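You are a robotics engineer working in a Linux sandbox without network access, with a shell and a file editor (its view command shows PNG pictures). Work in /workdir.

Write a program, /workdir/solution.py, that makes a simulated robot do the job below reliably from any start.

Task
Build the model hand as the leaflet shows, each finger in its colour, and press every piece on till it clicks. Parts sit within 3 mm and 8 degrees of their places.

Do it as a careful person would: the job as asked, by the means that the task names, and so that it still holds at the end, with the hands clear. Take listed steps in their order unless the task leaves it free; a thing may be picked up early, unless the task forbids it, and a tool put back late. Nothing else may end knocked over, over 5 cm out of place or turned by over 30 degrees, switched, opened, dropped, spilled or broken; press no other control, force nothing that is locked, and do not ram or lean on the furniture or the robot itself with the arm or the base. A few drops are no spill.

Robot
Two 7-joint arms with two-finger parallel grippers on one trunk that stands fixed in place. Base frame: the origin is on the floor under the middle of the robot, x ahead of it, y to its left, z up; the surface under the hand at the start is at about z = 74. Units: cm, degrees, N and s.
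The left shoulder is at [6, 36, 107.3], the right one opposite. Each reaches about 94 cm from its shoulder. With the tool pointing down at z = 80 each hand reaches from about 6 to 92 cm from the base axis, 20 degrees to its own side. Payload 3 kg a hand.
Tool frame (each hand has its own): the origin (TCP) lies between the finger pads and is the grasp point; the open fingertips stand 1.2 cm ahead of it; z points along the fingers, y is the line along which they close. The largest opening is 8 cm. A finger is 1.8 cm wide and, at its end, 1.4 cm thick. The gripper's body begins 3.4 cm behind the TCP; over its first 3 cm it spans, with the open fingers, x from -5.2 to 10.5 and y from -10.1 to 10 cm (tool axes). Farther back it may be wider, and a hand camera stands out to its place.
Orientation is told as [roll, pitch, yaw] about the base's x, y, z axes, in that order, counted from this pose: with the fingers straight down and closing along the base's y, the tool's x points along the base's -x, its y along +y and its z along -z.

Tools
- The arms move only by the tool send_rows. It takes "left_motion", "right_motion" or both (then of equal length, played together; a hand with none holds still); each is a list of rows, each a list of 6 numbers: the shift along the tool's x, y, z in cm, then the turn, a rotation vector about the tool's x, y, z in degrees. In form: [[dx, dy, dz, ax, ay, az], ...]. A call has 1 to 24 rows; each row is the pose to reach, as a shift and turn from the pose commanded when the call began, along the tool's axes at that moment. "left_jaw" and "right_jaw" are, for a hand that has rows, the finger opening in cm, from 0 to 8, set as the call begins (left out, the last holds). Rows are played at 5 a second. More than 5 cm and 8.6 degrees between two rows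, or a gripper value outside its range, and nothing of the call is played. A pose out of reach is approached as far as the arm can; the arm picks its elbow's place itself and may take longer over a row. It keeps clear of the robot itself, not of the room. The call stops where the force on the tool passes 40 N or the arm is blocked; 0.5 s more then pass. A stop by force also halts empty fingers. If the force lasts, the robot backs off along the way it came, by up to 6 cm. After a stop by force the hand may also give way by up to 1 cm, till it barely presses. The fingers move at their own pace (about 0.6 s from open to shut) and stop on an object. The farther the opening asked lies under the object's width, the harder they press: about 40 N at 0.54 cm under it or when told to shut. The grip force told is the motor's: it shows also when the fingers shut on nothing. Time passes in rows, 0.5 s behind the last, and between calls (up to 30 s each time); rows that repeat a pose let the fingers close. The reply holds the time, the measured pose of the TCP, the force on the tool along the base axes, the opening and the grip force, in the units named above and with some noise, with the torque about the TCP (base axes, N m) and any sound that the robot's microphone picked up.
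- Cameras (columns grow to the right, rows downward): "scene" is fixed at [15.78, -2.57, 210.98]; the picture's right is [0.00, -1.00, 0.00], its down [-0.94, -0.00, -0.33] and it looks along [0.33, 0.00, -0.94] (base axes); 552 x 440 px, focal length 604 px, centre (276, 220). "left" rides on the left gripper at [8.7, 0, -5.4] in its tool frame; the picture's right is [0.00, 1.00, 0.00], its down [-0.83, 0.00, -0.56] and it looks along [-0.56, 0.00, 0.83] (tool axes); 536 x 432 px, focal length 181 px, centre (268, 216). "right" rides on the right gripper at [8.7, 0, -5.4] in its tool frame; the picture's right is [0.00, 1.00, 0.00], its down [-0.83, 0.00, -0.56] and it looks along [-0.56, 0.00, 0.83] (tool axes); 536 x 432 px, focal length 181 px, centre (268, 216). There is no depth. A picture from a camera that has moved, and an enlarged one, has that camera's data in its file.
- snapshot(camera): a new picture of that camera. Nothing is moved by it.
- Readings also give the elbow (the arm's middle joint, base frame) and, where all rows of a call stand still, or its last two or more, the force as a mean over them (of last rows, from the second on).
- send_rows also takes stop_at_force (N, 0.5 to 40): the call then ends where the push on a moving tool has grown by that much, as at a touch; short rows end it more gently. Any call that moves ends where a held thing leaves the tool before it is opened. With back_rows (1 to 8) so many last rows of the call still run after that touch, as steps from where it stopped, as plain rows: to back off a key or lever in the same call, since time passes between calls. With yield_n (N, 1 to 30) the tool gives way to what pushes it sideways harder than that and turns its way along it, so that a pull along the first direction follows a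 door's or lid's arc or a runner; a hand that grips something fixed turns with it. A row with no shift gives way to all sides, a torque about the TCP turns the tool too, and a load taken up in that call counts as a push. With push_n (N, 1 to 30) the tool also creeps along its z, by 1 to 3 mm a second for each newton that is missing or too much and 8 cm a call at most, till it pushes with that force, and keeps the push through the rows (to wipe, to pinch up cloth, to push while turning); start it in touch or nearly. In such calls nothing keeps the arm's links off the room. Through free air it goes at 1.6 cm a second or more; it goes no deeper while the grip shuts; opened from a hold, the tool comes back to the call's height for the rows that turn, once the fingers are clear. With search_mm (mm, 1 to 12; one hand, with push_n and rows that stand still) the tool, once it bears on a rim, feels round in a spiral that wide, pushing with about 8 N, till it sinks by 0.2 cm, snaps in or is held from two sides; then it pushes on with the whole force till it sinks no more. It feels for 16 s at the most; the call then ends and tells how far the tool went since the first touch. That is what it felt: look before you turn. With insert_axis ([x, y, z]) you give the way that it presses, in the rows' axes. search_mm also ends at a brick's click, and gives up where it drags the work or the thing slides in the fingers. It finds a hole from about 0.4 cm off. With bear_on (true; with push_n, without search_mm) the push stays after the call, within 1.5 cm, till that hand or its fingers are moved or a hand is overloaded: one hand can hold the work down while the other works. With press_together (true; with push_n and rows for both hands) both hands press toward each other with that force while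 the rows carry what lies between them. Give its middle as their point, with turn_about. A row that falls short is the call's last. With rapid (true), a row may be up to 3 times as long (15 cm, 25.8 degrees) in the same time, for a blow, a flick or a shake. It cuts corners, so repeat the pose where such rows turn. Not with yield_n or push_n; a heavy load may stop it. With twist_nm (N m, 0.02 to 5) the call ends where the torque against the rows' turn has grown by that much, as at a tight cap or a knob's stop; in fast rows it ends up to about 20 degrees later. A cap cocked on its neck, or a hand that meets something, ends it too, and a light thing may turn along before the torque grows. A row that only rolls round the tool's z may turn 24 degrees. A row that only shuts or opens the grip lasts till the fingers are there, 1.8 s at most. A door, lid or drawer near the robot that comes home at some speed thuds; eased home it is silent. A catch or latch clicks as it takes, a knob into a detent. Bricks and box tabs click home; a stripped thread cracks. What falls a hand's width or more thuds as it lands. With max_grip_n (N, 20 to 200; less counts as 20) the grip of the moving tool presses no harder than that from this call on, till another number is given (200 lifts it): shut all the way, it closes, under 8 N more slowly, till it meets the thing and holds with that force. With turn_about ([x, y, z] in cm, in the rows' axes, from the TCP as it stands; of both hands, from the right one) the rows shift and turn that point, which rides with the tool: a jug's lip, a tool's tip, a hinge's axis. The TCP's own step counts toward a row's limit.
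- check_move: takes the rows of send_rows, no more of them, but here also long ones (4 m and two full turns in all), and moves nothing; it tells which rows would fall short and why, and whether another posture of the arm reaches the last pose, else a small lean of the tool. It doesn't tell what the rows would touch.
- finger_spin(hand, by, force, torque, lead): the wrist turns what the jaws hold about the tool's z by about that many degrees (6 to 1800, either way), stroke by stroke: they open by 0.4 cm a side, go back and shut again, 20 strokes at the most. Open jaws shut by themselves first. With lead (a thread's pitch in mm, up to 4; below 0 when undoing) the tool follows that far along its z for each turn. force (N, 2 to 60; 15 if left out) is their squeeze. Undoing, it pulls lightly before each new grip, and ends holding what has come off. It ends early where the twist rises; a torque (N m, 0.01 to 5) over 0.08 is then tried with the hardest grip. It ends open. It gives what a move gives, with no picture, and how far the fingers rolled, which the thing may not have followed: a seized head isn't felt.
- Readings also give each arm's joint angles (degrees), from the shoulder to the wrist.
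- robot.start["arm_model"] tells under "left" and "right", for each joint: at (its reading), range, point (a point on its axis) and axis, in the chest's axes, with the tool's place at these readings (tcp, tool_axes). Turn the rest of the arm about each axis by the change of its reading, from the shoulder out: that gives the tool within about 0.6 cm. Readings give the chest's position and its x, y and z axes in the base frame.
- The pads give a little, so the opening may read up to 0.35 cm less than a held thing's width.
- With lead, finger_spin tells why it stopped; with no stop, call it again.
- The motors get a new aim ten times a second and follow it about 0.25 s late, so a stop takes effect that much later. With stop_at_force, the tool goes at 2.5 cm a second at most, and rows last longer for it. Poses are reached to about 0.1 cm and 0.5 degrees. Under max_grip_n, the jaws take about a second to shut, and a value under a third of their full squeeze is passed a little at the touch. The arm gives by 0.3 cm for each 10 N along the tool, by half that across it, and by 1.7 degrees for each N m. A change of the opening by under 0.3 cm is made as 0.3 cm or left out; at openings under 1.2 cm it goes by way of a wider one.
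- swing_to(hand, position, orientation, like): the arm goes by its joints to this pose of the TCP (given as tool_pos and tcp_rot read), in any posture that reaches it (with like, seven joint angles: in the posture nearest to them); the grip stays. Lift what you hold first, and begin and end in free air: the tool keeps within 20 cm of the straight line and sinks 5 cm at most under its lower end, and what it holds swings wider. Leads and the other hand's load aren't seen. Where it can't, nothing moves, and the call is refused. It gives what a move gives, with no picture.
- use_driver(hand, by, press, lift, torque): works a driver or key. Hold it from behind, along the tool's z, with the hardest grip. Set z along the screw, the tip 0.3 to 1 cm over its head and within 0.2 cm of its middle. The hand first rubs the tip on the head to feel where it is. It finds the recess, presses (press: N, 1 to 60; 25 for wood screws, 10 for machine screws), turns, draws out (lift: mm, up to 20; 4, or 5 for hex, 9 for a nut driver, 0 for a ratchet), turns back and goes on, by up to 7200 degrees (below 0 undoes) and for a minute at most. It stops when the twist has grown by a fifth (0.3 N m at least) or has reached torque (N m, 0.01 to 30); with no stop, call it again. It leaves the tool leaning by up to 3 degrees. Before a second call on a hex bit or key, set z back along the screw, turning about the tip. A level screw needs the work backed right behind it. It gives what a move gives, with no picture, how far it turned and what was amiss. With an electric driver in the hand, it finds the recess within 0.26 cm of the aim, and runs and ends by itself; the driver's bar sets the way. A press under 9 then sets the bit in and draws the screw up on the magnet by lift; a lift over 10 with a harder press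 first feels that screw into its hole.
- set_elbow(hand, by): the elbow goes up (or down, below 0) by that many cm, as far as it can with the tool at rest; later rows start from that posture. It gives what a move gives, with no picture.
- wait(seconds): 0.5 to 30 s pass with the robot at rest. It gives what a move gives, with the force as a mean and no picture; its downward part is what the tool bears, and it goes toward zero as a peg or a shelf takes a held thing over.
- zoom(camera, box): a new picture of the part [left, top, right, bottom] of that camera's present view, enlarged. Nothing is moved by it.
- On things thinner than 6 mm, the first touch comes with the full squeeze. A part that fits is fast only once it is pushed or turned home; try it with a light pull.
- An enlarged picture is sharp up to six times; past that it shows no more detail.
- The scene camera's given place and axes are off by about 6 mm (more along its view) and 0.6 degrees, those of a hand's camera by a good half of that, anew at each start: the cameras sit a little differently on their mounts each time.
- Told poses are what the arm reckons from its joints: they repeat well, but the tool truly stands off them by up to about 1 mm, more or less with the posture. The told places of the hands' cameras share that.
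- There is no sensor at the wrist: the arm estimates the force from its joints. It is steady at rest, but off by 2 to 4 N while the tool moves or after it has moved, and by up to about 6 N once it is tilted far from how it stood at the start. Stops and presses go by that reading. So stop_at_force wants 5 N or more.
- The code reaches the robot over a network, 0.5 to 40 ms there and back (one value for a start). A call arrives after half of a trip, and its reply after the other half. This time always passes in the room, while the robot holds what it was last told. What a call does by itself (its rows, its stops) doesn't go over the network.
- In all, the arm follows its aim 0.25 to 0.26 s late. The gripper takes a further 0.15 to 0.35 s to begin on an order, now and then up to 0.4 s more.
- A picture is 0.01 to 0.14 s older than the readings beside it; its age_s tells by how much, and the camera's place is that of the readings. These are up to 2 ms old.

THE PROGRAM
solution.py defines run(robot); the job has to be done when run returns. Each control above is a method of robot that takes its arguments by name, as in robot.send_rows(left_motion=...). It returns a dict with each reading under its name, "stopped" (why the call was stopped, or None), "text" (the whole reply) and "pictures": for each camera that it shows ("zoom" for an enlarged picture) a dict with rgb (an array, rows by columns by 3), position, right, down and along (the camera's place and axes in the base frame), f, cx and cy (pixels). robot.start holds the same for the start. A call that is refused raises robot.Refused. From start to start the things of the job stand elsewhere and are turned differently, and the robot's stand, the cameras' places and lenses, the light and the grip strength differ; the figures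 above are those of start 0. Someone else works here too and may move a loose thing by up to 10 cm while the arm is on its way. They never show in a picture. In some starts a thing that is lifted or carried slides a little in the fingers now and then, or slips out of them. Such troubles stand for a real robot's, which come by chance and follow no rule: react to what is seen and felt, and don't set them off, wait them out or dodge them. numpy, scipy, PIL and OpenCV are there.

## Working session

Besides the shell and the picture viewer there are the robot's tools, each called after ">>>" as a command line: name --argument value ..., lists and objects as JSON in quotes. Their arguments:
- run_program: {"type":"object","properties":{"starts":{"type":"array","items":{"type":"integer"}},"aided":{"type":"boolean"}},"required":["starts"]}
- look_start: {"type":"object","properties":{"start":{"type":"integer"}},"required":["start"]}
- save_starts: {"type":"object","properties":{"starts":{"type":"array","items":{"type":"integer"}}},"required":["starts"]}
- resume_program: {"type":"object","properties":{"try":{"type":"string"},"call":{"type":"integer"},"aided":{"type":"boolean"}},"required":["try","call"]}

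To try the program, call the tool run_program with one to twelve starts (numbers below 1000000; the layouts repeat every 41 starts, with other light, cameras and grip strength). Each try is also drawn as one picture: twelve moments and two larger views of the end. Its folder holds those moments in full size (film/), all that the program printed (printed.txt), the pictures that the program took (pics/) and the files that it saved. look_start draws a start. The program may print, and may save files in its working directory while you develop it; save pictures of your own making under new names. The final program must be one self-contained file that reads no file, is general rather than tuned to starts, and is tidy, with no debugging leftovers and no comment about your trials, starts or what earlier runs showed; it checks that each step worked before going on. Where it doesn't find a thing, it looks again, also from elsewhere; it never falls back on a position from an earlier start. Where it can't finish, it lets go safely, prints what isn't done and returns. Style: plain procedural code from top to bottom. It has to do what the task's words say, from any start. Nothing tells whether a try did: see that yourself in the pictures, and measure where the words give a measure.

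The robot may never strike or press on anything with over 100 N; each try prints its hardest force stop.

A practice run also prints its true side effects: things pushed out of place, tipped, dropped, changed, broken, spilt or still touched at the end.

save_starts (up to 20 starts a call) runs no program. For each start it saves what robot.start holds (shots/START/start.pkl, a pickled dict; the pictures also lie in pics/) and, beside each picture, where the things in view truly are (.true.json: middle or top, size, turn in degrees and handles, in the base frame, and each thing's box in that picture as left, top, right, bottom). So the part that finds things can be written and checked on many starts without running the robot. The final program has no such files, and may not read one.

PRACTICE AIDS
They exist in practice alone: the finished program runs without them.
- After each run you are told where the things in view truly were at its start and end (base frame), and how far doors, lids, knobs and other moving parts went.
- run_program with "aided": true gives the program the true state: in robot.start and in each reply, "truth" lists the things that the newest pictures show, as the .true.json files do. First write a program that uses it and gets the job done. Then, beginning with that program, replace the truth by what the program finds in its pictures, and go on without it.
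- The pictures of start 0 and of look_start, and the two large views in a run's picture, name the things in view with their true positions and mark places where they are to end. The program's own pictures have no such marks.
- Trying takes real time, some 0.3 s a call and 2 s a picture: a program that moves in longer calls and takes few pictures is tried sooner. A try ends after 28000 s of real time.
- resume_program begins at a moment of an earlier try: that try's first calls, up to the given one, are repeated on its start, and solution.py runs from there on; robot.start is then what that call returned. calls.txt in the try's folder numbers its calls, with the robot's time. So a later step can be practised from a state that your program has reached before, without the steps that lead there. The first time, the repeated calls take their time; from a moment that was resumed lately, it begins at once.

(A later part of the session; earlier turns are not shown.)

```bash
cd /workdir; cat dev/p2_see.py dev/p3_find.py
```

```text
# ---------------------------------------------------------------- pictures

# Colour sectors about the table's own colour: from, to (degrees) and the least saturation.
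HUES = {'red': (-22, 45, 0.45), 'orange': (-69, -22, 0.58), 'yellow': (-110, -69, 0.58),
        'green': (-200, -110, 0.40), 'blue': (80, 160, 0.48)}
BLUR = 1.0
COOL = np.array([-0.45, 0.89], np.float32)


def project(view, points):
    """Pixel places and depths of points."""
    p = (points - view['eye']) @ view['axes'].T
    depth = np.maximum(p[..., 2], 0.5)
    return view['centre'] + view['f'] * p[..., :2] / depth[..., None], depth


def on_level(view, pixels, z):
    """Where the rays through these pixels meet the level z."""
    pixels = np.asarray(pixels, float)
    rays = np.concatenate([(pixels - view['centre']) / view['f'], np.ones_like(pixels[..., :1])], -1) @ view['axes']
    return view['eye'] + rays * (z - view['eye'][2]) / np.minimum(rays[..., 2:], -0.02)


def sample(image, pixels, outside=0):
    pixels = np.asarray(pixels, np.float32)
    return cv2.remap(image, pixels[..., 0], pixels[..., 1], cv2.INTER_LINEAR, borderValue=outside)


def silhouette(view, parts):
    mask = np.zeros(view['light'].shape, np.uint8)
    for part in parts:
        corners = np.clip(project(view, part)[0], -3e4, 3e4) * 16
        cv2.fillConvexPoly(mask, cv2.convexHull(corners.astype(np.int32)), 1, shift=4)
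    return mask


def tool_of(picture):
    """The pose of the tool whose camera took this picture."""
    told = shift(*picture['position'])
    told[:3, :3] = np.c_[picture['right'], picture['down'], picture['along']]
    return told @ np.linalg.inv(MOUNT)


def make_view(picture, gap, camera, hiding=()):
    """A hand camera's picture: its corrected place, its colours against the table's, and what the gripper and these parts leave open."""
    tool = tool_of(picture)
    lens = tool @ camera['mount']
    colour = np.log(cv2.GaussianBlur(picture['rgb'].astype(np.float32), (0, 0), 0.8) + 6)
    view = {'tool': tool, 'eye': lens[:3, 3], 'axes': lens[:3, :3].T, 'f': picture['f'],
            'centre': np.array([picture['cx'], picture['cy']]) - 0.5, 'light': colour.mean(2),
            'chroma': colour[..., [0, 2]] - colour[..., [1]] - camera['table'], 'scores': {}}
    view['rgb'] = picture['rgb']  # dbg
    gripper = silhouette(view, placed(tool, finger_shape(gap) + GRIPPER_BODY[:1]) + list(hiding))
    view['open'] = (cv2.distanceTransform(1 - gripper, cv2.DIST_L2, 3) > view['f'] / 200).astype(np.float32)
    return view


def hide(views, parts):
    """Marks what these parts cover in the views as telling nothing."""
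    for view in views:
        view['open'] = view['open'] * (cv2.distanceTransform(1 - silhouette(view, parts), cv2.DIST_L2, 3) > view['f'] / 40)
        view['scores'] = {}


def against_table(view):
    """Per pixel: its whiteness, and its coolness and brightness over those of the table round it, which sun and shade tint."""
    both = np.dstack([view['chroma'] @ COOL, view['light']])
    few = both[::8, ::8]
    plain = ((np.linalg.norm(view['chroma'], axis=2) < 0.24) & (view['open'] > 0))[::8, ::8]
    usual = np.median(few[plain], 0) if plain.sum() > 50 else np.array([0, np.median(few[..., 1])], np.float32)
    white = (both - usual) @ np.array([1, 0.25], np.float32)
    plain &= abs(white[::8, ::8]) < 0.1
    half = max(6, int(13 / 8 * view['f'] / max(15, view['eye'][2] - TABLE)))
    ground = np.zeros((9, 11, 2), np.float32)
    for i, j in np.ndindex(9, 11):
        window = np.s_[max(0, 6 * i + 3 - half):6 * i + 3 + half, max(0, 6 * j + 3 - half):6 * j + 3 + half]
        ground[i, j] = np.median(few[window][plain[window]], 0) if plain[window].sum() > 10 else usual
    return white, *np.moveaxis(both - cv2.resize(ground, both.shape[1::-1]), 2, 0)


def colour_scores(view, colour):
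    """Per pixel: how much it has this colour (above 0 if it has), and whether it tells anything (0 or 1)."""
    scores = view['scores']
    if colour in HUES and colour not in scores:
        red, blue = view['chroma'][..., 0], view['chroma'][..., 1]
        first, last, least = HUES[colour]
        inside = (np.degrees(np.arctan2(blue, red)) - first) % 360 < last - first
        scores[colour] = np.where(inside, np.clip((np.hypot(red, blue) - least) / 0.2, -1, 1), -1), view['open']
    elif colour == 'any':
        scores.setdefault(colour, (np.dstack([view['light'], 1.5 * view['chroma']]) / np.float32(0.15), view['open']))
    elif colour not in scores:
        coloured = np.max([colour_scores(view, hue)[0] for hue in HUES], 0) > 0
        white, cool, light = against_table(view)
        grey = (cool - 0.1 * np.clip(light, -1.2, 0.5) - 0.1) / 0.05
        wood = (-cool - 0.12 * np.clip(light, -0.4, 0.6) - 0.15) / 0.08
        white = (white - 0.07) / 0.04
        for key, score, covered in (('grey', grey, coloured), ('white', white, coloured), ('wood', wood, coloured | (grey > 1))):
            scores[key] = np.clip(score, -2, 6 if key == 'grey' else 1), view['open'] * (1 - cv2.dilate(covered.astype(np.uint8), np.ones((5, 5))))
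    return scores[colour]


def outline(view, parts, count=160):
    """Points along the silhouette of these parts, with their outward directions in the picture."""
    starts, ends = [], []
    for part in parts:
        hull = part[cv2.convexHull(project(view, part)[0].astype(np.float32), returnPoints=False)[:, 0]]
        starts.append(hull)
        ends.append(np.roll(hull, -1, 0))
    starts, ends = np.vstack(starts), np.vstack(ends)
    runs = project(view, ends)[0] - project(view, starts)[0]
    lengths = np.linalg.norm(runs, axis=1) + 1e-9
    total = np.cumsum(lengths)
    along = np.arange(0.3, total[-1], max(1.5, total[-1] / count / len(parts) ** 0.5))
    i = np.searchsorted(total, along)
    points = ends[i] + (starts[i] - ends[i]) * ((total[i] - along) / lengths[i])[:, None]
    normals = runs[i][:, ::-1] * (1, -1) / lengths[i][:, None]
    if len(parts) > 1 and len(points):
        free = sample(silhouette(view, parts), [project(view, points)[0] + 2 * normals])[0] == 0
        points, normals = points[free], normals[free]
    return points, normals


def edge_offsets(view, colour, pixels, normals, reach):
    """How far along each normal the colour ends, or for 'any' changes (pixels); how clearly; and whether the place shows."""
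    step = max(0.5, reach / 24)
    width = int(round(max(2.5, 0.2 * reach) / step))
    count = int(round(reach / step)) + width
    offsets = step * np.arange(-count, count + 1)
    lines = pixels[:, None] + offsets[:, None] * normals[:, None]
    score, known = (sample(image, lines) for image in colour_scores(view, colour))
    drop = -ndimage.correlate1d(score, np.sign(np.arange(-width, width + 1)) / width, axis=1)
    drop = np.linalg.norm(drop, axis=2) if colour == 'any' else drop
    known = ndimage.minimum_filter1d(known, 2 * width + 1, axis=1) > 0.5
    peaks = known & (drop >= ndimage.maximum_filter1d(drop, 3, axis=1)) & (abs(offsets) <= reach)
    rows = np.arange(len(pixels))
    best = np.clip(np.argmax(peaks * np.minimum(drop, 4) * np.exp(-(offsets / reach) ** 2), 1), 1, 2 * count - 1)
    before, at, after = (drop[rows, best + k] for k in (-1, 0, 1))
    fine = np.clip((after - before) / np.maximum(2 * (2 * at - before - after), 1e-6), -0.5, 0.5)
    return offsets[best] + step * fine, np.clip(1.5 * at - 0.5, 0, 1) * peaks[rows, best], known[:, count]


def filling(T, shapes, views):
    """How far the shapes are filled with their colour in these views, from -1 to 1."""
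    good = shown = 0.0
    for colour, parts in shapes.items():
        for view in views:
            mask = cv2.erode(silhouette(view, placed(T, parts)), np.ones((3, 3))) > 0
            score, known = colour_scores(view, colour)
            good += (np.clip(2 * score[mask], -1, 1) * known[mask]).sum()
            shown += known[mask].sum()
    return good / max(shown, 10.0)


def fit(T, shapes, views, spread, reaches=(0.8, 0.5, 0.3, 0.2, 0.1, 0.1)):
    """Moves the pose T till the outlines of shapes {colour: parts} lie on the edges in the views.

    spread is how far T may be off: cm along and degrees about the base's axes. Each view may
    also be off sideways a little, the more the farther away, and blur may move all its edges in
    or out. Gives the fit's quality (0 to 1) and the pose.
    """
    middle = np.vstack([part for parts in shapes.values() for part in parts]).mean(0)
    play = [0.03 + 0.008 * max(0, np.linalg.norm(view['eye'] - apply(T, middle)) - 10) for view in views]
    prior = np.r_[spread[:3], np.radians(spread[3:]), np.ravel([(side, side, BLUR) for side in play])] ** -2.0
    gone = np.zeros(len(prior))
    eased = views
    for reach in reaches:
        centre = apply(T, middle)
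        normal, pull = np.diag(prior), -prior * gone
        met, shown = 0.0, 1e-9
        for k, view in enumerate(eased):
            for colour, parts in shapes.items():
                points, normals = outline(view, placed(T, parts))
                if len(points) < 4:
                    continue
                pixels, depth = project(view, points)
                pixel = depth.mean() / view['f']
                offsets, sure, known = edge_offsets(view, colour, pixels, normals, max(3.0, reach / pixel))
                errors = (offsets - gone[8 + 3 * k]) * depth / view['f']
                slant = (normals * (pixels - view['centre'])).sum(1) / view['f']
                push = normals @ view['axes'][:2] - slant[:, None] * view['axes'][2]
                J = np.zeros((len(points), len(prior)))
                J[:, :6] = np.c_[push, np.cross(points - centre, push)]
                J[:, 6 + 3 * k:9 + 3 * k] = np.c_[normals, depth / view['f']]
                weight = sure / (1 + (errors / max(0.4 * reach, pixel)) ** 2) * 40 / max(40, len(points))
                weight /= (0.015 + pixel + 0.1 * reach) ** 2
                normal += J.T @ (J * weight[:, None])
                pull += J.T @ (errors * weight)
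                met += np.mean(sure * known * np.exp(-(errors / max(0.5 * reach, 0.05 + pixel)) ** 2)) / pixel
                shown += (0.7 * known.mean() + 0.3) / pixel
        step = np.linalg.solve(normal, pull)
        gone += step
        T = shift(*(centre + step[:3])) @ turn(*np.degrees(step[3:6])) @ shift(*-centre) @ T
        slips = gone[6:].reshape(-1, 3)[:, :2]
        eased = [dict(view, eye=view['eye'] - slip @ view['axes'][:2]) for view, slip in zip(views, slips)]
    return met / shown * (1 if 'any' in shapes else np.clip(0.4 + filling(T, shapes, eased), 0, 1)), T


def true_mount(view):
    """Where the camera sits on the gripper, from its view of the open pads; None if they don't show clearly."""
    pads = {'pad': [PAD, PAD * (1, -1, 1)]}
    light = view['light']
    dark = np.percentile(light[silhouette(view, placed(view['tool'], pads['pad'])) > 0], 20)
    score = np.clip(((dark + np.median(light)) / 2 + 0.1 - light) / 0.2, -1, 1).astype(np.float32)
    view['scores']['pad'] = score, np.ones_like(score)
    quality, seen = fit(view['tool'], pads, [view], [1, 1, 1, 0.4, 0.4, 0.4], (1.0, 0.8, 0.5, 0.3, 0.2, 0.1, 0.1))
    return np.linalg.inv(seen) @ view['tool'] @ MOUNT if quality > 0.4 else None


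# ---------------------------------------------------------------- finding things

CELL = 0.25
CORNER = np.array([10.0, -75.0])
GRID = CORNER + CELL * np.dstack(np.mgrid[:420, :600])
ON_TABLE = [1.5, 1.5, 0.01, 0.01, 0.01, 10]


def looks(name):
    """The parts of a thing that show its outline, by their colour."""
    if name in PIECES:
        return {name[0]: SHAPES[name]}
    if name == 'palm':
        return {'grey': SHAPES[name]}
    return {'wood': SHAPES[name] if name == 'rack' else SHAPES[name][:1]}


def middle(name, T):
    return apply(T, PALM_MIDDLE if name == 'palm' else (0, 0, PIECES[name][1] / 2 if name in PIECES else 2))


def showing(views, point, size):
    """The sharpest views of a thing of this size at this point; a second from the same place only if the first cuts it off."""
    chosen, whole = [], []
    for view in sorted(views, key=lambda v: np.linalg.norm(point - v['eye']) / v['f']):
        pixel, depth = project(view, point)
        room = min(*pixel, *(np.array(view['light'].shape[::-1]) - pixel)) * depth / view['f']
        if room > -size / 4 and depth > 3 and all(np.linalg.norm(view['eye'] - eye) > 0.5 for eye in whole):
            chosen.append(view)
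            whole += [view['eye']] * int(room > size / 2)
    return chosen[:4]


def colour_map(views, colour, z):
    """From above, at the level z: the middle one of the scores that the views give, 0 where none tells."""
    points = np.dstack([GRID, np.full(GRID.shape[:2], z)])
    maps = []
    for view in views:
        score, known = (sample(image, project(view, points)[0]) for image in colour_scores(view, colour))
        maps.append(np.where(known > 0.9, score, np.inf))
    maps = np.sort(maps, 0)
    told = np.isfinite(maps).sum(0)
    return np.where(told > 0, np.take_along_axis(maps, np.maximum(told[None] - 1, 0) // 2, 0)[0], 0).astype(np.float32)


def best_rectangle(scores, length, width, angles):
    """The pose on the table of the rectangle that has the best scores inside and the worst round it."""
    small = cv2.resize(np.clip(scores, -1, 1), None, fx=0.5, fy=0.5, interpolation=cv2.INTER_AREA)
    x, y = 2 * CELL * np.mgrid[-50:51, -50:51]
    found = []
    for angle in angles:
        c, s = np.cos(np.radians(angle)), np.sin(np.radians(angle))
        beyond = np.maximum(abs(x * c + y * s) - length / 2, abs(y * c - x * s) - width / 2)
        fits = cv2.filter2D(small, -1, ((beyond < 0) - 0.6 * ((beyond > 0) & (beyond < 1.5))).astype(np.float32))
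        i, j = np.unravel_index(np.argmax(fits), fits.shape)
        found.append((fits[i, j], angle, *GRID[2 * i, 2 * j]))
    _, angle, x, y = max(found)
    return shift(x, y, TABLE) @ turn(z=angle)


def footprint(parts, margin=0.0):
    mask = np.zeros(GRID.shape[:2], np.uint8)
    for part in parts:
        cv2.fillConvexPoly(mask, cv2.convexHull(((part[:, 1::-1] - CORNER[::-1]) / CELL * 16).astype(np.int32)), 1, shift=4)
    return cv2.distanceTransform(1 - mask, cv2.DIST_L2, 3) <= margin / CELL


def table_edge(view, start, way):
    """How far from start the table goes along this way: to the first step in brightness or colour."""
    steps = np.arange(0, 30, 0.25)
    points = start + steps[:, None, None] * np.array(way) + np.arange(-7, 7, 0.5)[:, None] * np.cross(way, (0, 0, 1))
    pixels = project(view, points)[0]
    strip = np.median(np.dstack([sample(view['light'], pixels), 2 * sample(view['chroma'], pixels)]), 1)
    change = np.linalg.norm(strip[4:] - strip[:-4], axis=1) > 0.25
    return steps[np.argmax(change) + 3] if change.any() else steps[-1]


def open_table(edges, leaflet):
    """The cells of the table, without those behind the leaflet."""
    inside = (GRID[..., 0] > edges['near']) & (GRID[..., 1] < edges['left']) & (GRID[..., 1] > edges['right'])
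    return inside & ~footprint(placed(leaflet, [box(0.3, 60, -21.5, 21.5, 0, 0)]))


def best_fit(name, guesses, views, spread, reaches):
    """Fits a thing roughly from each guess and finely from the best three; gives (quality, pose)."""
    rough = sorted((fit(T, looks(name), views[:2], spread, reaches) for T in guesses), key=lambda found: -found[0])
    return max((fit(T, looks(name), views, spread) for _, T in rough[:3]), key=lambda found: found[0])


def share_out(fits, least):
    """From fits {(spot, name): (quality, pose)}, the pose for each name such that all go best with a spot of their own."""
    spots, names = (list(dict.fromkeys(key[k] for key in fits)) for k in (0, 1))
    gains = np.array([[max(0, fits[spot, name][0] - least) for name in names] for spot in spots]).reshape(len(spots), len(names))
    log('share', [fits[spots[i], names[j]][0] for i, j in zip(*linear_sum_assignment(-gains))])  # dbg
    return {names[j]: fits[spots[i], names[j]][1] for i, j in zip(*linear_sum_assignment(-gains)) if gains[i, j] > 0}


def find_leaflet(views):
    """The leaflet's pose: where its rim is white in these views and the ground just outside is not."""
    inside, outside = (np.array([(-out, y, max(0, -out)) for y in range(-20, 21)]
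                                + [(0.53 * z, side * (21 + out), z) for side in (-1, 1) for z in range(1, 24)]) for out in (-0.6, 0.6))
    places = np.mgrid[62:100:0.5, -20:24:0.5, TABLE:TABLE + 1].reshape(3, -1, 1).transpose(1, 2, 0)
    found = []
    for yaw in range(-20, 21, 2):
        gain = sum(sign * sample(np.clip(colour_scores(view, 'white')[0], -1, 1), project(view, places + apply(turn(z=yaw), rim))[0], -1)
                   for view in views for sign, rim in ((1, inside), (-1, outside))).sum(1)
        found.append((gain.max(), yaw, *places[gain.argmax(), 0]))
    _, yaw, x, y, z = max(found)
    return shift(x, y, z) @ turn(z=yaw)


def right_way_round(stand, views):
    """The stand's pose or that turned by half a turn, whichever has the lettering at -y."""
    x, y = np.mgrid[-3.5:3.5:0.1, 2.9:4.4:0.1]
    marks = {-1: [], 1: []}
    for view in showing(views, stand[:3, 3], 12):
        clear = view['open'] * (1 - cv2.dilate(silhouette(view, placed(stand, STUMP)), np.ones((9, 9))))
        for side in marks:
            pixels = project(view, apply(stand, np.dstack([x, side * y, 0 * x + 2])))[0]
            light, seen = sample(view['light'], pixels), sample(clear, pixels) > 0.9
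            if seen.mean() > 0.5:
                marks[side].append(np.median(abs(light[3:] - light[:-3])[seen[3:] & seen[:-3]]))
    front, back = (max(marks[side], default=0.03) for side in (-1, 1))
    log('s', [10 * front, 10 * back])  # dbg
    return stand if front >= back else stand @ turn(z=180)


def find_wooden(views, free):
    """The poses of the boards, the stand and the rack."""
    names = ('long board', 'short board', 'stand', 'rack')
    wood = np.where(free, colour_map(views, 'wood', TABLE + 1.2), -1)
    untried, fits = wood.copy(), {}
    for spot, size in enumerate(names):
        rough = best_rectangle(untried, *np.ptp(SHAPES[size][0], axis=0)[:2], range(0, 180, 5))
        seen = showing(views, rough[:3, 3], 18)
        near = np.where(footprint(placed(rough, SHAPES[size][:1]), 3), untried, -1)
        for name in names:
            T = best_rectangle(near, *np.ptp(SHAPES[name][0], axis=0)[:2], range(0, 180, 5))
            fits[spot, name] = fit(T, looks(name), seen, ON_TABLE, (1.5, 1.2, 0.8, 0.5, 0.3, 0.2)) if seen else (0, T)
        best = max(names, key=lambda name: fits[spot, name][0])
        untried[footprint(placed(fits[spot, best][1], SHAPES[best][:1]), 0.7)] = -1
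    return share_out(fits, 0.25)


def find_palm(views, free, floor):
    """The palm's pose, lying on either face or upright on a grey patch within the free cells, or None."""
    grey = colour_map(views, 'grey', TABLE + 2.5)
    spots, found = [], [(0.4, None)]
    for least in (0, 2, 3.5):
        labels, count = ndimage.label(ndimage.binary_opening((grey > least) & free, np.ones((5, 5))))
        for patch in (GRID[labels == k + 1] for k in range(count)):
            spot = patch.mean(0)
            if 8 < len(patch) * CELL ** 2 < 200 and all(np.linalg.norm(spot - other) > 1.5 for other in spots):
                spots.append(spot)
    for spot in spots:
        seen = showing(views, np.r_[spot, TABLE + 2], 14)
        guesses = [shift(*spot, TABLE + z) @ turn(z=yaw) @ turn(x=tilt) @ shift(*-PALM_MIDDLE)
                   for z, tilt in ((1.4, 90), (1.4, -90), (4.8, 0)) for yaw in range(0, 360, 30)]
        if seen:
            found.append(best_fit('palm', guesses, seen, [2, 2, 0.7, 8, 8, 25], (2, 1.5, 1, 0.7, 0.5)))
    log('palm', [round(f[0], 2) for f in found[1:]])  # dbg
    pose = max(found, key=lambda f: f[0])[1]
    return None if pose is None else grounded('palm', pose, floor, views)


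def heights_at(heights, points):
    i, j = np.moveaxis(np.rint((points[..., :2] - CORNER) / CELL).astype(int), -1, 0)
    return heights[np.clip(i, 0, heights.shape[0] - 1), np.clip(j, 0, heights.shape[1] - 1)]


def main_axis(points):
    return np.linalg.eigh(np.cov(points.T))[1][:, -1]


def patches(views, colour, floor):
    """The patches of this colour on the things whose heights floor gives, each as points on a level."""
    found = []
    for view in sorted(views, key=lambda v: (v['eye'][2] - TABLE) / v['f']):
        score, known = colour_scores(view, colour)
        count, labels = cv2.connectedComponents(((score > 0) & (known > 0) & ~view['taken']).astype(np.uint8))
        for k in range(1, count):
            pixels = np.argwhere(labels == k)[:, ::-1]
            levels = TABLE + np.array([0.9, 1.9, 2.9])
            points = np.array([on_level(view, pixels.mean(0), z) for z in levels])
            area = len(pixels) * (project(view, points[0])[1] / view['f']) ** 2
            if len(pixels) < 6 or not 1.2 < area < 60 or heights_at(floor, points[0]) > TABLE + 15:
                continue
            votes = [np.mean([np.prod([sample(image, [[project(other, point)[0]]]) for image in colour_scores(other, colour)])
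                              for other in showing(views, point, 0) or [view]]) for point in points]
            votes -= 0.2 * abs(levels - 0.9 - heights_at(floor, points))
            patch = on_level(view, pixels, levels[np.argmax(votes)])
            if max(votes) > 0 and all(np.linalg.norm((patch.mean(0) - other.mean(0))[:2]) > 1.3 for other in found):
                found.append(patch)
    return found


def fit_piece(name, patch, views, floor):
    """The best pose for this piece on a patch: lying either way round, leaning, or standing on the floor there."""
    centre = shift(z=-PIECES[name][1] / 2 - (0.15 if PIECES[name][2] else 0))
    ways = [turn(z=heading(main_axis(patch)) + extra) @ turn(y=90) for extra in (0, 180, 60, 120, 240, 300)] + [np.eye(4)]
    quality, T = best_fit(name, [shift(*patch.mean(0)) @ way @ centre for way in ways], views, [1, 1, 0.5, 15, 15, 30], (1.0, 0.7, 0.4, 0.2))
    if abs(T[2, 2]) < 0.9:
        return quality, T
    ground = np.median(heights_at(floor, apply(T, CLOUDS[name])))
    return fit(shift(*middle(name, T)[:2], ground), looks(name), views, ON_TABLE)


def fit_patch(names, patch, views, floor):
    """For each piece its best fit to a patch or, as this may be of two that touch, to one of its halves."""
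    fits = {name: fit_piece(name, patch, views, floor) for name in names}
    if max(quality for quality, _ in fits.values()) < 0.75:
        for name, half in itertools.product(names, np.array_split(patch[np.argsort(patch @ main_axis(patch))], 2)):
            fits[name] = max(fits[name], fit_piece(name, half, views, floor), key=lambda found: found[0])
    return fits


def find_pieces(views, names, floor, near=None):
    """The poses of those of these pieces that show; with near, only round that point."""
    found = {}
    for colour in dict.fromkeys(name[0] for name in names):
        left, count = [name for name in names if name[0] == colour], None
        for view in views:
            view['taken'] = np.zeros(view['light'].shape, bool)
        while left and len(found) != count:
            fits, count = {}, len(found)
            for spot, patch in enumerate(patches(views, colour, floor)):
                seen = showing(views, patch.mean(0), 5)
                if seen and (near is None or np.linalg.norm((patch.mean(0) - near)[:2]) < 3):
                    fits.update({(spot, name): best for name, best in fit_patch(left, patch, seen, floor).items()})
            for name, T in share_out(fits, 0.45).items():
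                if all(np.linalg.norm(middle(name, T) - middle(*other)) > 1.3 for other in found.items()):
                    found[name] = grounded(name, T, floor, views)
                    left.remove(name)
                    for view in views:
                        view['taken'] |= ndimage.binary_dilation(silhouette(view, placed(T, SHAPES[name])), iterations=3)
    return found


def grounded(name, T, floor, views):
    """A part's measured pose, never below the table; where it lies about flat on even ground, it is laid exactly so and fitted again."""
    centre = middle(name, T)
    if name == 'palm':
        half, up, lean, play = 1.2, T[:3, 1] * np.sign(T[2, 1]), 4.5, 0.35
    else:
        half, up, lean, play = 0.97 * PIECES[name][0], unit((0, 0, 1) - T[2, 2] * T[:3, 2] + 1e-9), 10, 0.7
    under = heights_at(floor, apply(T, CLOUDS[name]))
    ground = np.median(under)
    if np.mean(abs(under - ground) < 0.2) > 0.7 and up[2] > np.cos(np.radians(lean)) and abs(centre[2] - half - ground) < play:
        flat = shift(*centre[:2], ground + half) @ turning(up, (0, 0, 1)) @ shift(*-centre) @ T
        return fit(flat, looks(name), showing(views, centre, 5), ON_TABLE)[1]
    return raised(T, max(0, TABLE - lowest(T, SHAPES[name])))


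def height_map(things):
    """The height of the highest thing over each cell."""
    heights = np.full(GRID.shape[:2], TABLE, np.float32)
    for name, T in things.items():
        for part in placed(T, SHAPES[name]):
            low, high = ((edge[:2] - CORNER) / CELL for edge in (part.min(0), part.max(0)))
            window = tuple(slice(max(0, int(a)), max(0, int(b) + 2)) for a, b in zip(low, high))
            faces = ConvexHull(part).equations
            level = GRID[window] @ faces[:, :2].T + faces[:, 3] - 0.1
            up = faces[:, 2] > 0.02
            top = np.min(-level[..., up] / faces[up, 2], -1)
            inside = (level + top[..., None] * faces[:, 2]).max(-1) < 0.02
            heights[window] = np.where(inside, np.maximum(heights[window], top - 0.1), heights[window])
    return heights
```

```bash
cd /workdir; cat dev/p4_plan.py
```

```text
# ---------------------------------------------------------------- reach and room

# The arm: from each joint's frame to the next, the joints' ranges, and the part of these that plans keep to.
LINKS = [shift(), turn(x=-90), shift(y=-31.6) @ turn(x=90), shift(8.25) @ turn(x=90),
         shift(-8.25, 38.4) @ turn(x=-90), turn(x=90) @ turn(z=180), shift(8.8) @ turn(x=90) @ turn(z=180)]
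RANGES = np.array([(-164, 164), (-99, 99), (-164, 164), (6, 174), (-164, 164), (-33, 179), (-209, 119)])
EASY = np.array([(-60, 90), (-93, 93), (-70, 70), (12, 168), (-135, 135), (-10, 173), (-197, 107)])
# Postures, all but the last joint, with the tool upright over the arm's own side of the table: low and high.
HOMES = [(5, 10, 0, 135, 0, 35), (5, -10, 0, 130, 0, 60)]
NEVER = (np.inf, None)
REGRIP = 200


def spare_of(joints, ranges):
    return np.minimum(joints - ranges[:, 0], ranges[:, 1] - joints).min(-1)


def strain_of(joints):
    """How awkward a posture is: twisted, stretched, folded, with the elbow far out, or near the end of a joint's range."""
    elbow_out = -31.6 * np.sin(np.radians(joints[..., :2])).prod(-1)
    return (abs(joints - (15, 0, 0, 0, 0, 0, 0)) @ (0.2, 0, 0.4, 0, 0.1, 0, 0) + 3 * np.maximum(0, elbow_out - 6)
            + 4 * np.maximum(0, abs(joints[..., 3] - 102) - 47) + 4 * np.maximum(0, 16 - spare_of(joints, EASY)))


def forward(arm, joints):
    """The tool's pose at these joint angles, and each joint's place and axis."""
    T, points, axes = shift(*arm['shoulder']), [], []
    for link, angle, sign in zip(LINKS, joints, -np.array([arm['side'], -1, arm['side'], 1, arm['side'], 1, arm['side']])):
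        T = T @ link @ turn(z=sign * angle)
        points.append(T[:3, 3])
        axes.append(sign * T[:3, 2])
    return T @ shift(z=20.7), np.array(points), np.array(axes)


def track(arm, joints, poses):
    """The postures that rows through these poses lead to, as the arm moves its joints the least; they end where it can't follow."""
    postures, least = [], min(3, spare_of(joints, RANGES) - 0.5)
    for goal in poses:
        for share in (0.3, 0.5, 1, 1):
            T, points, axes = forward(arm, joints)
            J = np.c_[np.cross(axes, T[:3, 3] - points) / 100, axes]
            error = np.r_[np.degrees(goal - T)[:3, 3] / 100, turn_of(goal @ np.linalg.inv(T))]
            joints = joints + share * J @ np.linalg.solve(J.T @ J + 1e-5 * np.eye(6), error)
        if spare_of(joints, RANGES) < least or np.linalg.norm(error) > 0.5:
            break
        postures.append(joints)
    return postures


def posture(arm, T):
    """The arm's easiest posture for this tool pose: (strain, joint angles)."""
    mirror = -arm['side']
    q7 = mirror * np.radians(np.arange(*EASY[6], 3))[:, None]
    z6 = T[:3, 2]
    x6 = np.cos(q7) * T[:3, 0] - np.sin(q7) * T[:3, 1]
    y6 = np.sin(q7) * T[:3, 0] + np.cos(q7) * T[:3, 1]
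    span = T[:3, 3] - 20.7 * z6 + 8.8 * x6 - arm['shoulder']
    found = []
    with np.errstate(invalid='ignore'):
        q4 = np.radians(26.76) + np.arccos(((span ** 2).sum(1, keepdims=True) - 32.66 ** 2 - 39.276 ** 2) / (2 * 32.66 * 39.276))
        across = 8.25 * np.cos(q4) - 31.6 * np.sin(q4) - 8.25
        along = 8.25 * np.sin(q4) + 31.6 * np.cos(q4) + 38.4
        a, b = span @ z6[:, None], -(span * x6).sum(1, keepdims=True)
        for branch in (1, -1):
            q6 = (np.arctan2(b, a) + branch * np.arccos(along / np.hypot(a, b)) + np.pi / 2) % (2 * np.pi) - np.pi / 2
            z4 = np.cos(q6) * z6 - np.sin(q6) * x6
            x4 = (span - along * z4) / across
            y4 = np.cross(z4, x4)
            q5 = np.arctan2(-(y6 * x4).sum(1), (y6 * y4).sum(1))
            z3, x3 = np.cos(q4) * z4 - np.sin(q4) * x4, np.sin(q4) * z4 + np.cos(q4) * x4
            for lean in (1, -1):
                q1, q3 = np.arctan2(lean * z3[:, 1], lean * z3[:, 0]), np.arctan2(lean * y4[:, 2], -lean * x3[:, 2])
                found.append(np.c_[mirror * q1, lean * np.arccos(z3[:, 2]), mirror * q3, q4, mirror * q5, q6, mirror * q7])
        found = np.degrees(np.vstack(found))
        found = found[spare_of(found, EASY) > 0]
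    return (strain_of(found).min(), found[strain_of(found).argmin()]) if len(found) else NEVER


def limbs_at(arm, joints):
    """The middles of balls that cover the elbow, the wrist and the forearm, which bulges to one side of the wrist."""
    T, points, axes = forward(arm, joints)
    forearm = np.linspace(points[3], points[4], 9)
    bulge = forearm[4:] - arm['side'] * np.outer((2.5, 4.5, 6, 7, 7.5), axes[5])
    return np.vstack([forearm, bulge, points[3] + 4 * axes[3], points[3] - 4 * axes[3], apply(T, [(0, 0, -23.5), (0, 0, -19)])])


def surface(parts, step):
    """Points spread over the faces of these convex parts."""
    points = []
    for part in parts:
        for a, b, c in part[ConvexHull(part).simplices]:
            count = int(max(map(np.linalg.norm, (b - a, c - b, a - c))) / step * 1.5) + 1
            i, j = np.tril_indices(count + 1)
            points.append(a + np.outer(i / count, b - a) + np.outer(j / count, c - b))
    points = np.vstack(parts + points)
    return points[np.unique(np.rint(points / step), axis=0, return_index=True)[1]]


def solids(parts):
    """Each convex part as its corners and the planes of its faces."""
    return [(part, np.unique(ConvexHull(part).equations.round(4), axis=0)) for part in parts]


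CLOUDS = {name: surface(parts, 0.25 if name in PIECES else 1.5 if name == 'leaflet' else 0.4) for name, parts in SHAPES.items()}
GRIPPER_CLOUD = surface(GRIPPER_BODY + finger_shape(8), 1.0)
BODY = solids(GRIPPER_BODY)
BALL = 6 * Rotation.create_group('I').apply(unit((1, 2, 3)))


def rest_pose(hand):
    return tool_pose((54, 34 * SIDE[hand], 107), -110 * SIDE[hand])


def camera_at(eye, yaw, slant):
    """The tool pose that has the camera at eye, looking along yaw and by slant off straight down."""
    return tool_pose(eye, yaw, slant - 34.2) @ shift(*-MOUNT[:3, 3])


def gripper_cloud(T, name=None, grip=None):
    """Points on a gripper at this pose and on what it holds."""
    return np.vstack([apply(T, GRIPPER_CLOUD)] + ([apply(T @ grip, CLOUDS[name])] if name else []))


def obstacles(job, hand, without=()):
    """Points on the things that this hand must keep off, and on the other hand at rest."""
    cloud = np.vstack([apply(T, CLOUDS[name]) for name, T in job['things'].items() if name not in without]
                      + [gripper_cloud(rest_pose(OTHER[hand]))])
    return cloud[cloud[:, 2] > TABLE + 0.1]


def clearance(cloud, T, bodies, enough=3.0):
    """The least distance from the points to these solids at the pose T."""
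    corners = apply(T, np.vstack([part for part, _ in bodies]))
    near = cloud[cloud[:, 2] > corners[:, 2].min() - enough]
    near = near[((near > corners.min(0) - enough) & (near < corners.max(0) + enough)).all(1)]
    local = (near - T[:3, 3]) @ T[:3, :3]
    for part, faces in bodies:
        close = local[((local > part.min(0) - enough) & (local < part.max(0) + enough)).all(1)]
        enough = (close @ faces[:, :3].T + faces[:, 3]).max(1).min(initial=enough)
    return enough


def limb_room(job, hand, joints, cloud):
    """The room round the arm in this posture, less what its rough shape may be off by; it keeps out of the other's resting place."""
    limbs = limbs_at(job[hand], joints)
    high = cloud[cloud[:, 2] > limbs[:, 2].min() - 11][::5]
    return min(cdist(high, limbs).min(initial=np.inf), limbs[:, 2].min() - TABLE, job['edges']['left'] - limbs[:, 1].max() - 1,
               cdist(job[OTHER[hand]]['resting'], limbs).min() - 6) - 7.5


def body_room(job, T, cloud):
    """The room round the gripper's body."""
    corners = apply(T, np.vstack(GRIPPER_BODY))
    return min(clearance(cloud, T, BODY) - 0.4, corners[:, 2].min() - TABLE - 0.4, job['edges']['left'] - corners[:, 1].max() - 2)


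def effort(job, hand, T, cloud, fingers, beat=np.inf):
    """The arm's strain at this tool pose plus a charge for little room; inf where it can't be done or can't beat that."""
    strain, joints = posture(job[hand], T)
    if strain >= beat or posture(job[hand], raised(T, 5))[1] is None:
        return np.inf
    tips = lowest(T, [part for part, _ in fingers])
    room = min(clearance(cloud[cloud[:, 2] > tips - 0.08], T, fingers, 1.0), body_room(job, T, cloud), limb_room(job, hand, joints, cloud))
    return strain + 150 * max(0, 1 - room / 0.8) ** 2 + 300 * (room < 0.05) if room > -0.15 else np.inf


# ---------------------------------------------------------------- choosing grips

# Charges for a grip on a piece: by its angle off square, the tool's pitch, and how far it is off the best spot.
SKEWS = {0: 0, 15: 38, 30: 75, 45: 450, 60: 400, 75: 110, 90: 80}
PITCHES = {-45: 0, -35: 4, -24: 8, 0: 18, 20: 26, -52: 400, -40: 400, -30: 400, -12: 400}
ASIDES = {0: 0, -0.5: 35, 0.5: 35, -1: 400, 1: 400}


def seatable(name, grip, leeway=0.0):
    """Whether a part held in this pose (in the tool frame) can be pressed home; leeway (cm) widens the limits."""
    tcp = np.linalg.inv(grip)[:3, 3]
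    lean = np.degrees(np.arccos(np.clip(-grip[2, 2], -1, 1))) - 50 * leeway
    if name == 'palm':
        return abs(grip[1, 1]) > 0.98 and lean < 32 and abs(tcp[0]) < 1.8 + 3 * leeway and tcp[2] > 4.5
    return (abs(grip[1, 2]) < 0.1 and lean < 72 and 0.9 - leeway < tcp[2] < PIECES[name][1] + 0.3 + leeway
            and np.hypot(*tcp[:2]) < 1.25 + leeway)


def plan_watch(job, hand, name, T):
    """The pose from which this hand's camera looks along the closing line of the other, seating a part at the pose T: (effort, pose)."""
    point = apply(places(job['site'])[name], (0, 0, 2.3))
    eye = point + 27 * T[:3, 1] * np.sign(T[1, 1]) * SIDE[hand] + 4 * T[:3, 2] * (1, 1, 0) + (0, 0, 4 if name in PIECES else 16)
    poses = {off: camera_at(eye, heading(point - eye) + off, 62 if abs(off) <= 12 else 76) for off in range(-36, 37, 12)}
    return min(((1.5 * abs(off) + posture(job[hand], pose)[0], pose) for off, pose in poses.items()), key=lambda plan: plan[0])


def plan_seat(job, hand, name, grip, like=None):
    """The easiest tool pose, if possible like a given one, that has the held part in its place: (effort, pose)."""
    if not seatable(name, grip, 0.2):
        return NEVER
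    model = places(job['site'])
    earlier = dict(itertools.takewhile(lambda part: part[0] != name, model.items()))
    cloud = obstacles(with_things(job, earlier), hand, [name, 'model'])
    cloud = cloud[cloud[:, 2] > TABLE + 2.5]
    width = 2.4 if name == 'palm' else 1.85 * PIECES[name][0]
    fingers = solids(finger_shape(width + 1.3, 0.65))
    best = NEVER
    spin = heading((np.linalg.inv(grip))[:3, 1]) - 90
    for yaw in [spin] if name == 'palm' else sorted(range(-180, 180, 6), key=lambda yaw: abs(wrap(2 * yaw))):
        T = model[name] @ turn(z=yaw - spin) @ np.linalg.inv(grip)
        charge = abs(wrap(2 * (yaw - spin * (name == 'palm')))) / 4 if like is None else 4 * apart(T, like)[1]
        cost = charge + effort(job, hand, T, cloud, fingers, best[0] - charge)
        if cost < best[0]:
            best = min(best, (cost + max(0, plan_watch(job, OTHER[hand], name, T)[0] - 40), T), key=lambda plan: plan[0])
    return best


def from_above(point, yaw, pitch):
    """Tool poses with the pads' middle over this point and the fingertips just above the table or a board; each with the depth of its bite."""
    T = tool_pose(point, yaw, pitch) @ shift(z=-0.3)
    T = raised(T, TABLE + 0.15 - lowest(T, finger_shape(0)))
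    return [(raised(T, level), point[2] - TABLE - level) for level in (0, 0.9, 1.8, 3.2) if 0.55 < point[2] - TABLE - level < 2.1]


def piece_grips(name, pose, most):
    """Ways to take a piece: across it, askew or by its ends; each as (charge, tool pose), with charges up to the most."""
    _, length, peg_radius = PIECES[name]
    standing = pose[2, 2] > 0.9
    for way, pitch, aside in itertools.product(range(0, 360, 15), PITCHES, ASIDES):
        askew, yaw = 0 if standing else abs(wrap(2 * way)) // 2, heading(pose[:3, 2]) + way
        charge = SKEWS[askew] + PITCHES[pitch] + ASIDES[aside]
        if charge < most and (askew < 45 or abs(aside) < 1):
            centre = np.clip(length - PEG, 1.4, 2.2) if askew == 0 else (length + PEG * bool(peg_radius) * (askew > 45)) / 2
            for T, bite in from_above(apply(pose, (0, 0, centre)) + apply(turn(z=yaw), (aside, 0, 0)), yaw, pitch):
                yield charge + 80 * max(0, 0.75 - bite), T
                if charge + 400 < most:
                    yield charge + 400, raised(T, bite - 0.55)


def palm_grips(pose):
    """Ways to take the palm: by its faces if it stands, by the thumb if it lies."""
    if pose[2, 2] > 0.7:
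        for (x, z), yaw, pitch in itertools.product([(0, 6.7), (-1.5, 6.7), (1.5, 6.7), (0, 7.2), (-3.6, 6.7), (3.6, 6.2)], (0, 180), range(-60, 61, 15)):
            for askew in (0, -15, 15, -30, 30) if abs(x) > 3 else (0,):
                yield 10 * abs(x) + abs(pitch) / 2 + 30 * abs(z - 6.7) + 5 * abs(askew), pose @ tool_pose((x, 0, z), yaw + askew, pitch)
    else:
        along = heading(pose[:3, :3] @ (np.cos(np.radians(25)), 0, -np.sin(np.radians(25))))
        for yaw in (along, along + 180):
            for pitch, out in itertools.product((0, 20, -20, -35, -45), (0, 0.35)):
                for T, bite in from_above(apply(pose, (-7.25 - out, 0, 3.4)), yaw, pitch):
                    yield abs(pitch) / 2 + 60 * out + 100 * max(0, 1.1 - bite), T


def stand_grips(pose):
    for yaw in (0, 180):
        for pitch in (0, -15, 15, -30):
            yield abs(pitch), pose @ tool_pose((0, 0, 5.2), yaw, pitch)


def plan_grip(job, name, hands, most=400):
    """The best way to take a part, among those charged less than the most: (effort, {hand, tool, opening, width}).
    A grip from which it can't be seated is charged for the second one that it takes."""
    pose = job['things'][name]
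    own = apply(pose, CLOUDS[name])
    ways = stand_grips(pose) if name == 'stand' else palm_grips(pose) if name == 'palm' else piece_grips(name, pose, most)
    ways = [(charge, name == 'stand' or seatable(name, np.linalg.inv(T) @ pose), T) for charge, T in ways]
    ways = sorted(((charge + REGRIP * (not direct), direct, T) for charge, direct, T in ways), key=lambda way: way[0])
    best = NEVER
    for hand in sorted((hand for hand in hands if SIDE[hand] * pose[1, 3] > -18), key=lambda hand: -SIDE[hand] * pose[1, 3]):
        others = obstacles(job, hand, [name])
        for charge, direct, T in ways:
            if charge >= min(most, best[0] - 10):
                break
            charge += 150 * sum(hand == tried['hand'] and np.all(np.less(apart(T, tried['tool']), (1.2, 20))) for tried in job['failed'])
            local = apply(np.linalg.inv(T), own)
            between = (abs(local[:, 0]) < 1.2) & (abs(local[:, 1]) < 3) & (local[:, 2] < 1.3)
            width = np.ptp(local[between, 1])
            centre = local[between, 1].min() + width / 2
            T = T @ shift(y=centre)
            beside = own[abs(local[:, 1] - centre) > width / 2 + 0.4]
            for spare in (0.7, 0.35) if clearance(own, T, BODY) > 0.4 else ():
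                fingers = solids(finger_shape(width + 2 * spare, spare))
                cost = charge + 120 * (0.7 - spare) + effort(job, hand, T, others, fingers, best[0] - charge)
                if cost < best[0] and clearance(beside, T, fingers) > 0.08:
                    if direct and name != 'stand':
                        cost += np.interp(plan_seat(job, hand, name, np.linalg.inv(T) @ pose)[0], (40, 90, 140), (0, 50, REGRIP + 20))
                    if cost < best[0]:
                        best = cost, {'hand': hand, 'tool': T, 'opening': width + 2 * spare, 'width': width}
    return best


def with_things(job, things):
    """The job as it would be with these things at these poses."""
    return dict(job, things={**job['things'], **things})


def plan_site(job, hand, grip):
    """Where to build: near the robot, the thumb toward it, as far from the other things as can be. Gives (effort, pose)."""
    cloud = obstacles(job, hand, ['stand'])
    fixed = obstacles(job, hand, ['stand', *PIECES])
    base, fingers = solids(STAND_BASE), solids(finger_shape(5))
    loose = np.array([middle(name, T)[:2] for name, T in job['things'].items() if name in PIECES or name == 'palm'])
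    best = NEVER
    for x, y in np.mgrid[39:53, -10:11:2].reshape(2, -1).T:
        site = shift(x, y, TABLE)
        beyond = np.linalg.norm(np.maximum(abs(loose - (x, y)) - (7, 5), 0), axis=1)
        cost = 3 * abs(x - 48) + 2 * abs(y) + (np.maximum(0, 10 - beyond) ** 2).sum() + 200 * (clearance(cloud, site, base) < 1)
        if cost < best[0] and x - 9 > job['edges']['near'] and clearance(fixed, site, base) > 1:
            best = min(best, (cost + effort(job, hand, site @ np.linalg.inv(grip), fixed, fingers), site), key=lambda plan: plan[0])
    return best


def plan_aside(job, hand):
    """The tool pose that lays the held part on a free spot from which it is easily taken again: (effort, pose)."""
    name, grip = job[hand]['load'], job[hand]['grip']
    up = grip[:3, 2]
    if name == 'palm' and abs(grip[1, 1]) < 0.7:
        up = -np.sign(grip[2, 1]) * grip[:3, 1]
    elif name in PIECES and up[2] > -0.85:
        up = apply(turn(y=-np.clip(np.degrees(np.arctan(up[2] / (up[0] + 1e-9))), -20, 45)), (0, 0, -1))
    level = turning(up, (0, 0, 1))
    level = turn(z=-heading((level @ grip)[:3, 2 if name in PIECES else 0])) @ level
    level = shift(*-middle(name, level @ grip)[:2]) @ level
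    level = raised(level, TABLE - min(lowest(level @ grip, SHAPES[name]), lowest(level, finger_shape(0)) - 0.1))
    future = with_things(job, {'model': job['site']})
    cloud, fingers = obstacles(future, hand), solids(finger_shape(job[hand]['gap'] + 1.4))
    spots = np.mgrid[job['edges']['near'] + 9:72:3, 2:42:3].reshape(2, -1).T * (1, SIDE[hand])
    room = cKDTree(cloud[cloud[:, 2] < TABLE + 25, :2]).query(spots)[0] - (3 if name in PIECES else 7)
    cramped = np.maximum(0, 45 - np.linalg.norm(spots - job[hand]['shoulder'][:2], axis=1))
    charges = 10 * np.maximum(0, 6 - room) + 4 * cramped + np.linalg.norm(spots - (56, 20 * SIDE[hand]), axis=1)
    best = NEVER
    for k in [k for k in np.argsort(charges) if room[k] > 0.5][:12]:
        inward = heading(job[hand]['shoulder'][:2] - spots[k])
        for extra in (0, 35, -35, 70, -70):
            T = shift(*spots[k]) @ turn(z=inward + extra) @ level
            cost = charges[k] + effort(job, hand, T, cloud, fingers, best[0] - charges[k])
            if cost + 10 < best[0]:
                again = plan_grip(with_things(future, {name: T @ grip}), name, [hand], REGRIP)[0]
                best = min(best, (cost + min(again, 500), T), key=lambda plan: plan[0])
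        if best[0] < charges[k] + 80:
            break
    return best


def plan_drag(job, hand):
    """Tool poses, a row apart, in which the shut fingertips slide the lying palm round the other things to where it can be gripped."""
    pose, shoulder = job['things']['palm'], job[hand]['shoulder']
    rest_of = {name: T for name, T in job['things'].items() if name != 'palm'}
    blocked = ndimage.binary_dilation((height_map(rest_of) > TABLE + 0.2) | ~open_table(job['edges'], rest_of['leaflet']), iterations=4)
    centre, thumb = apply(pose, [PALM_MIDDLE + (0.7, 1.2 * np.sign(pose[2, 1]), 0), (-7, 0, 3)])
    offsets = np.dstack([*np.mgrid[-22:23, -22:23], np.zeros((45, 45))])
    reach, thumb_reach = (np.linalg.norm((offsets + point - shoulder)[..., :2], axis=2) for point in (centre, thumb))
    toll = 1 + 200 * heights_at(blocked, offsets[:, :, None] + apply(pose, CLOUDS['palm'][::8])).mean(2) + 99 * (reach > max(82, reach[22, 22] + 0.5))
    costs = np.where(offsets.any(2), np.inf, 0)
    for _ in range(22):
        costs = np.minimum(costs, ndimage.minimum_filter(costs, 3) + toll)
    charges = np.where((offsets % 3).any(2) | (costs < 3), np.inf, costs + 4 * np.maximum(0, thumb_reach - 72))
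    goals = [np.unravel_index(k, charges.shape) for k in np.argsort(charges, None)[:8]]
    cell = min(goals, key=lambda cell: charges[cell] + min(600, plan_grip(with_things(job, {'palm': shift(*offsets[cell]) @ pose}), 'palm', [hand])[0]) / 4)
    path = [offsets[cell]]
    while costs[cell]:
        near = np.abs(offsets - path[0]).max(2) == 1
        cell = np.unravel_index(np.argmin(np.where(near, costs + np.linalg.norm(offsets, axis=2) / 100, np.inf)), costs.shape)
        path.insert(0, offsets[cell])
    cloud, fingers, best = obstacles(job, hand, ['palm']), solids(finger_shape(0)), NEVER
    for inward, extra, pitch in itertools.product((0, 1.5, 2.7), (0, -20, 20), (-15, -30, -45, -55)):
        T = tool_pose(centre + inward * unit((shoulder - centre) * (1, 1, 0)), heading(shoulder - centre) + extra, pitch) @ shift(0.9, 0, -1.2)
        cost = 15 * inward + max(effort(job, hand, shift(*offset) @ T, cloud, fingers, best[0]) for offset in path[::3] + path[-1:])
        best = min(best, (cost, [shift(*offset) @ T for offset in path]), key=lambda plan: plan[0])
    return best[1]


def plan_handover(job, giver):
    """Tool poses in the air for the giver and the taker of the palm, the easiest first."""
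    taker, grip = OTHER[giver], job[giver]['grip']
    clouds = {hand: obstacles(job, hand) for hand in SIDE}
    clouds = {hand: cloud[cloud[:, 2] < TABLE + 35] for hand, cloud in clouds.items()}
    flat = turn(x=-90 * np.sign(grip[2, 1])) @ shift(*-PALM_MIDDLE)
    fingers, found = solids(finger_shape(6)), []
    takes = [tool_pose((x, 0, 6.9), yaw, pitch) for x, lean in ((0.5, 20), (1.5, 28)) for yaw, pitch in ((180, lean), (0, -lean))]
    takes = [T for T in takes if clearance(gripper_cloud(np.linalg.inv(grip)), T, BODY + fingers) > 0.8][:2]
    for x, y, lean, yaw in itertools.product((50, 60), (-10, 0, 10), (0, 25, 50), range(0, 360, 15)):
        pose = shift(x, y, 101) @ turn(x=-SIDE[giver] * lean) @ turn(z=yaw) @ flat
        give = pose @ np.linalg.inv(grip)
        give_strain, give_joints = posture(job[giver], give)
        for take in (pose @ T for T in takes if give_strain < 100):
            strain, joints = posture(job[taker], take)
            strain = max(strain, posture(job[taker], take @ shift(z=-7))[0])
            if strain < 100 and cdist(limbs_at(job[taker], joints), limbs_at(job[giver], give_joints)).min() > 20:
                found.append((give_strain + strain, give, take))
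    return [(give, take) for _, give, take in sorted(found, key=lambda plan: plan[0])[:40]
            if effort(job, giver, give, clouds[giver], fingers) < 100
            and effort(job, taker, take, np.vstack([clouds[taker], gripper_cloud(give)]), fingers) < 150]
```

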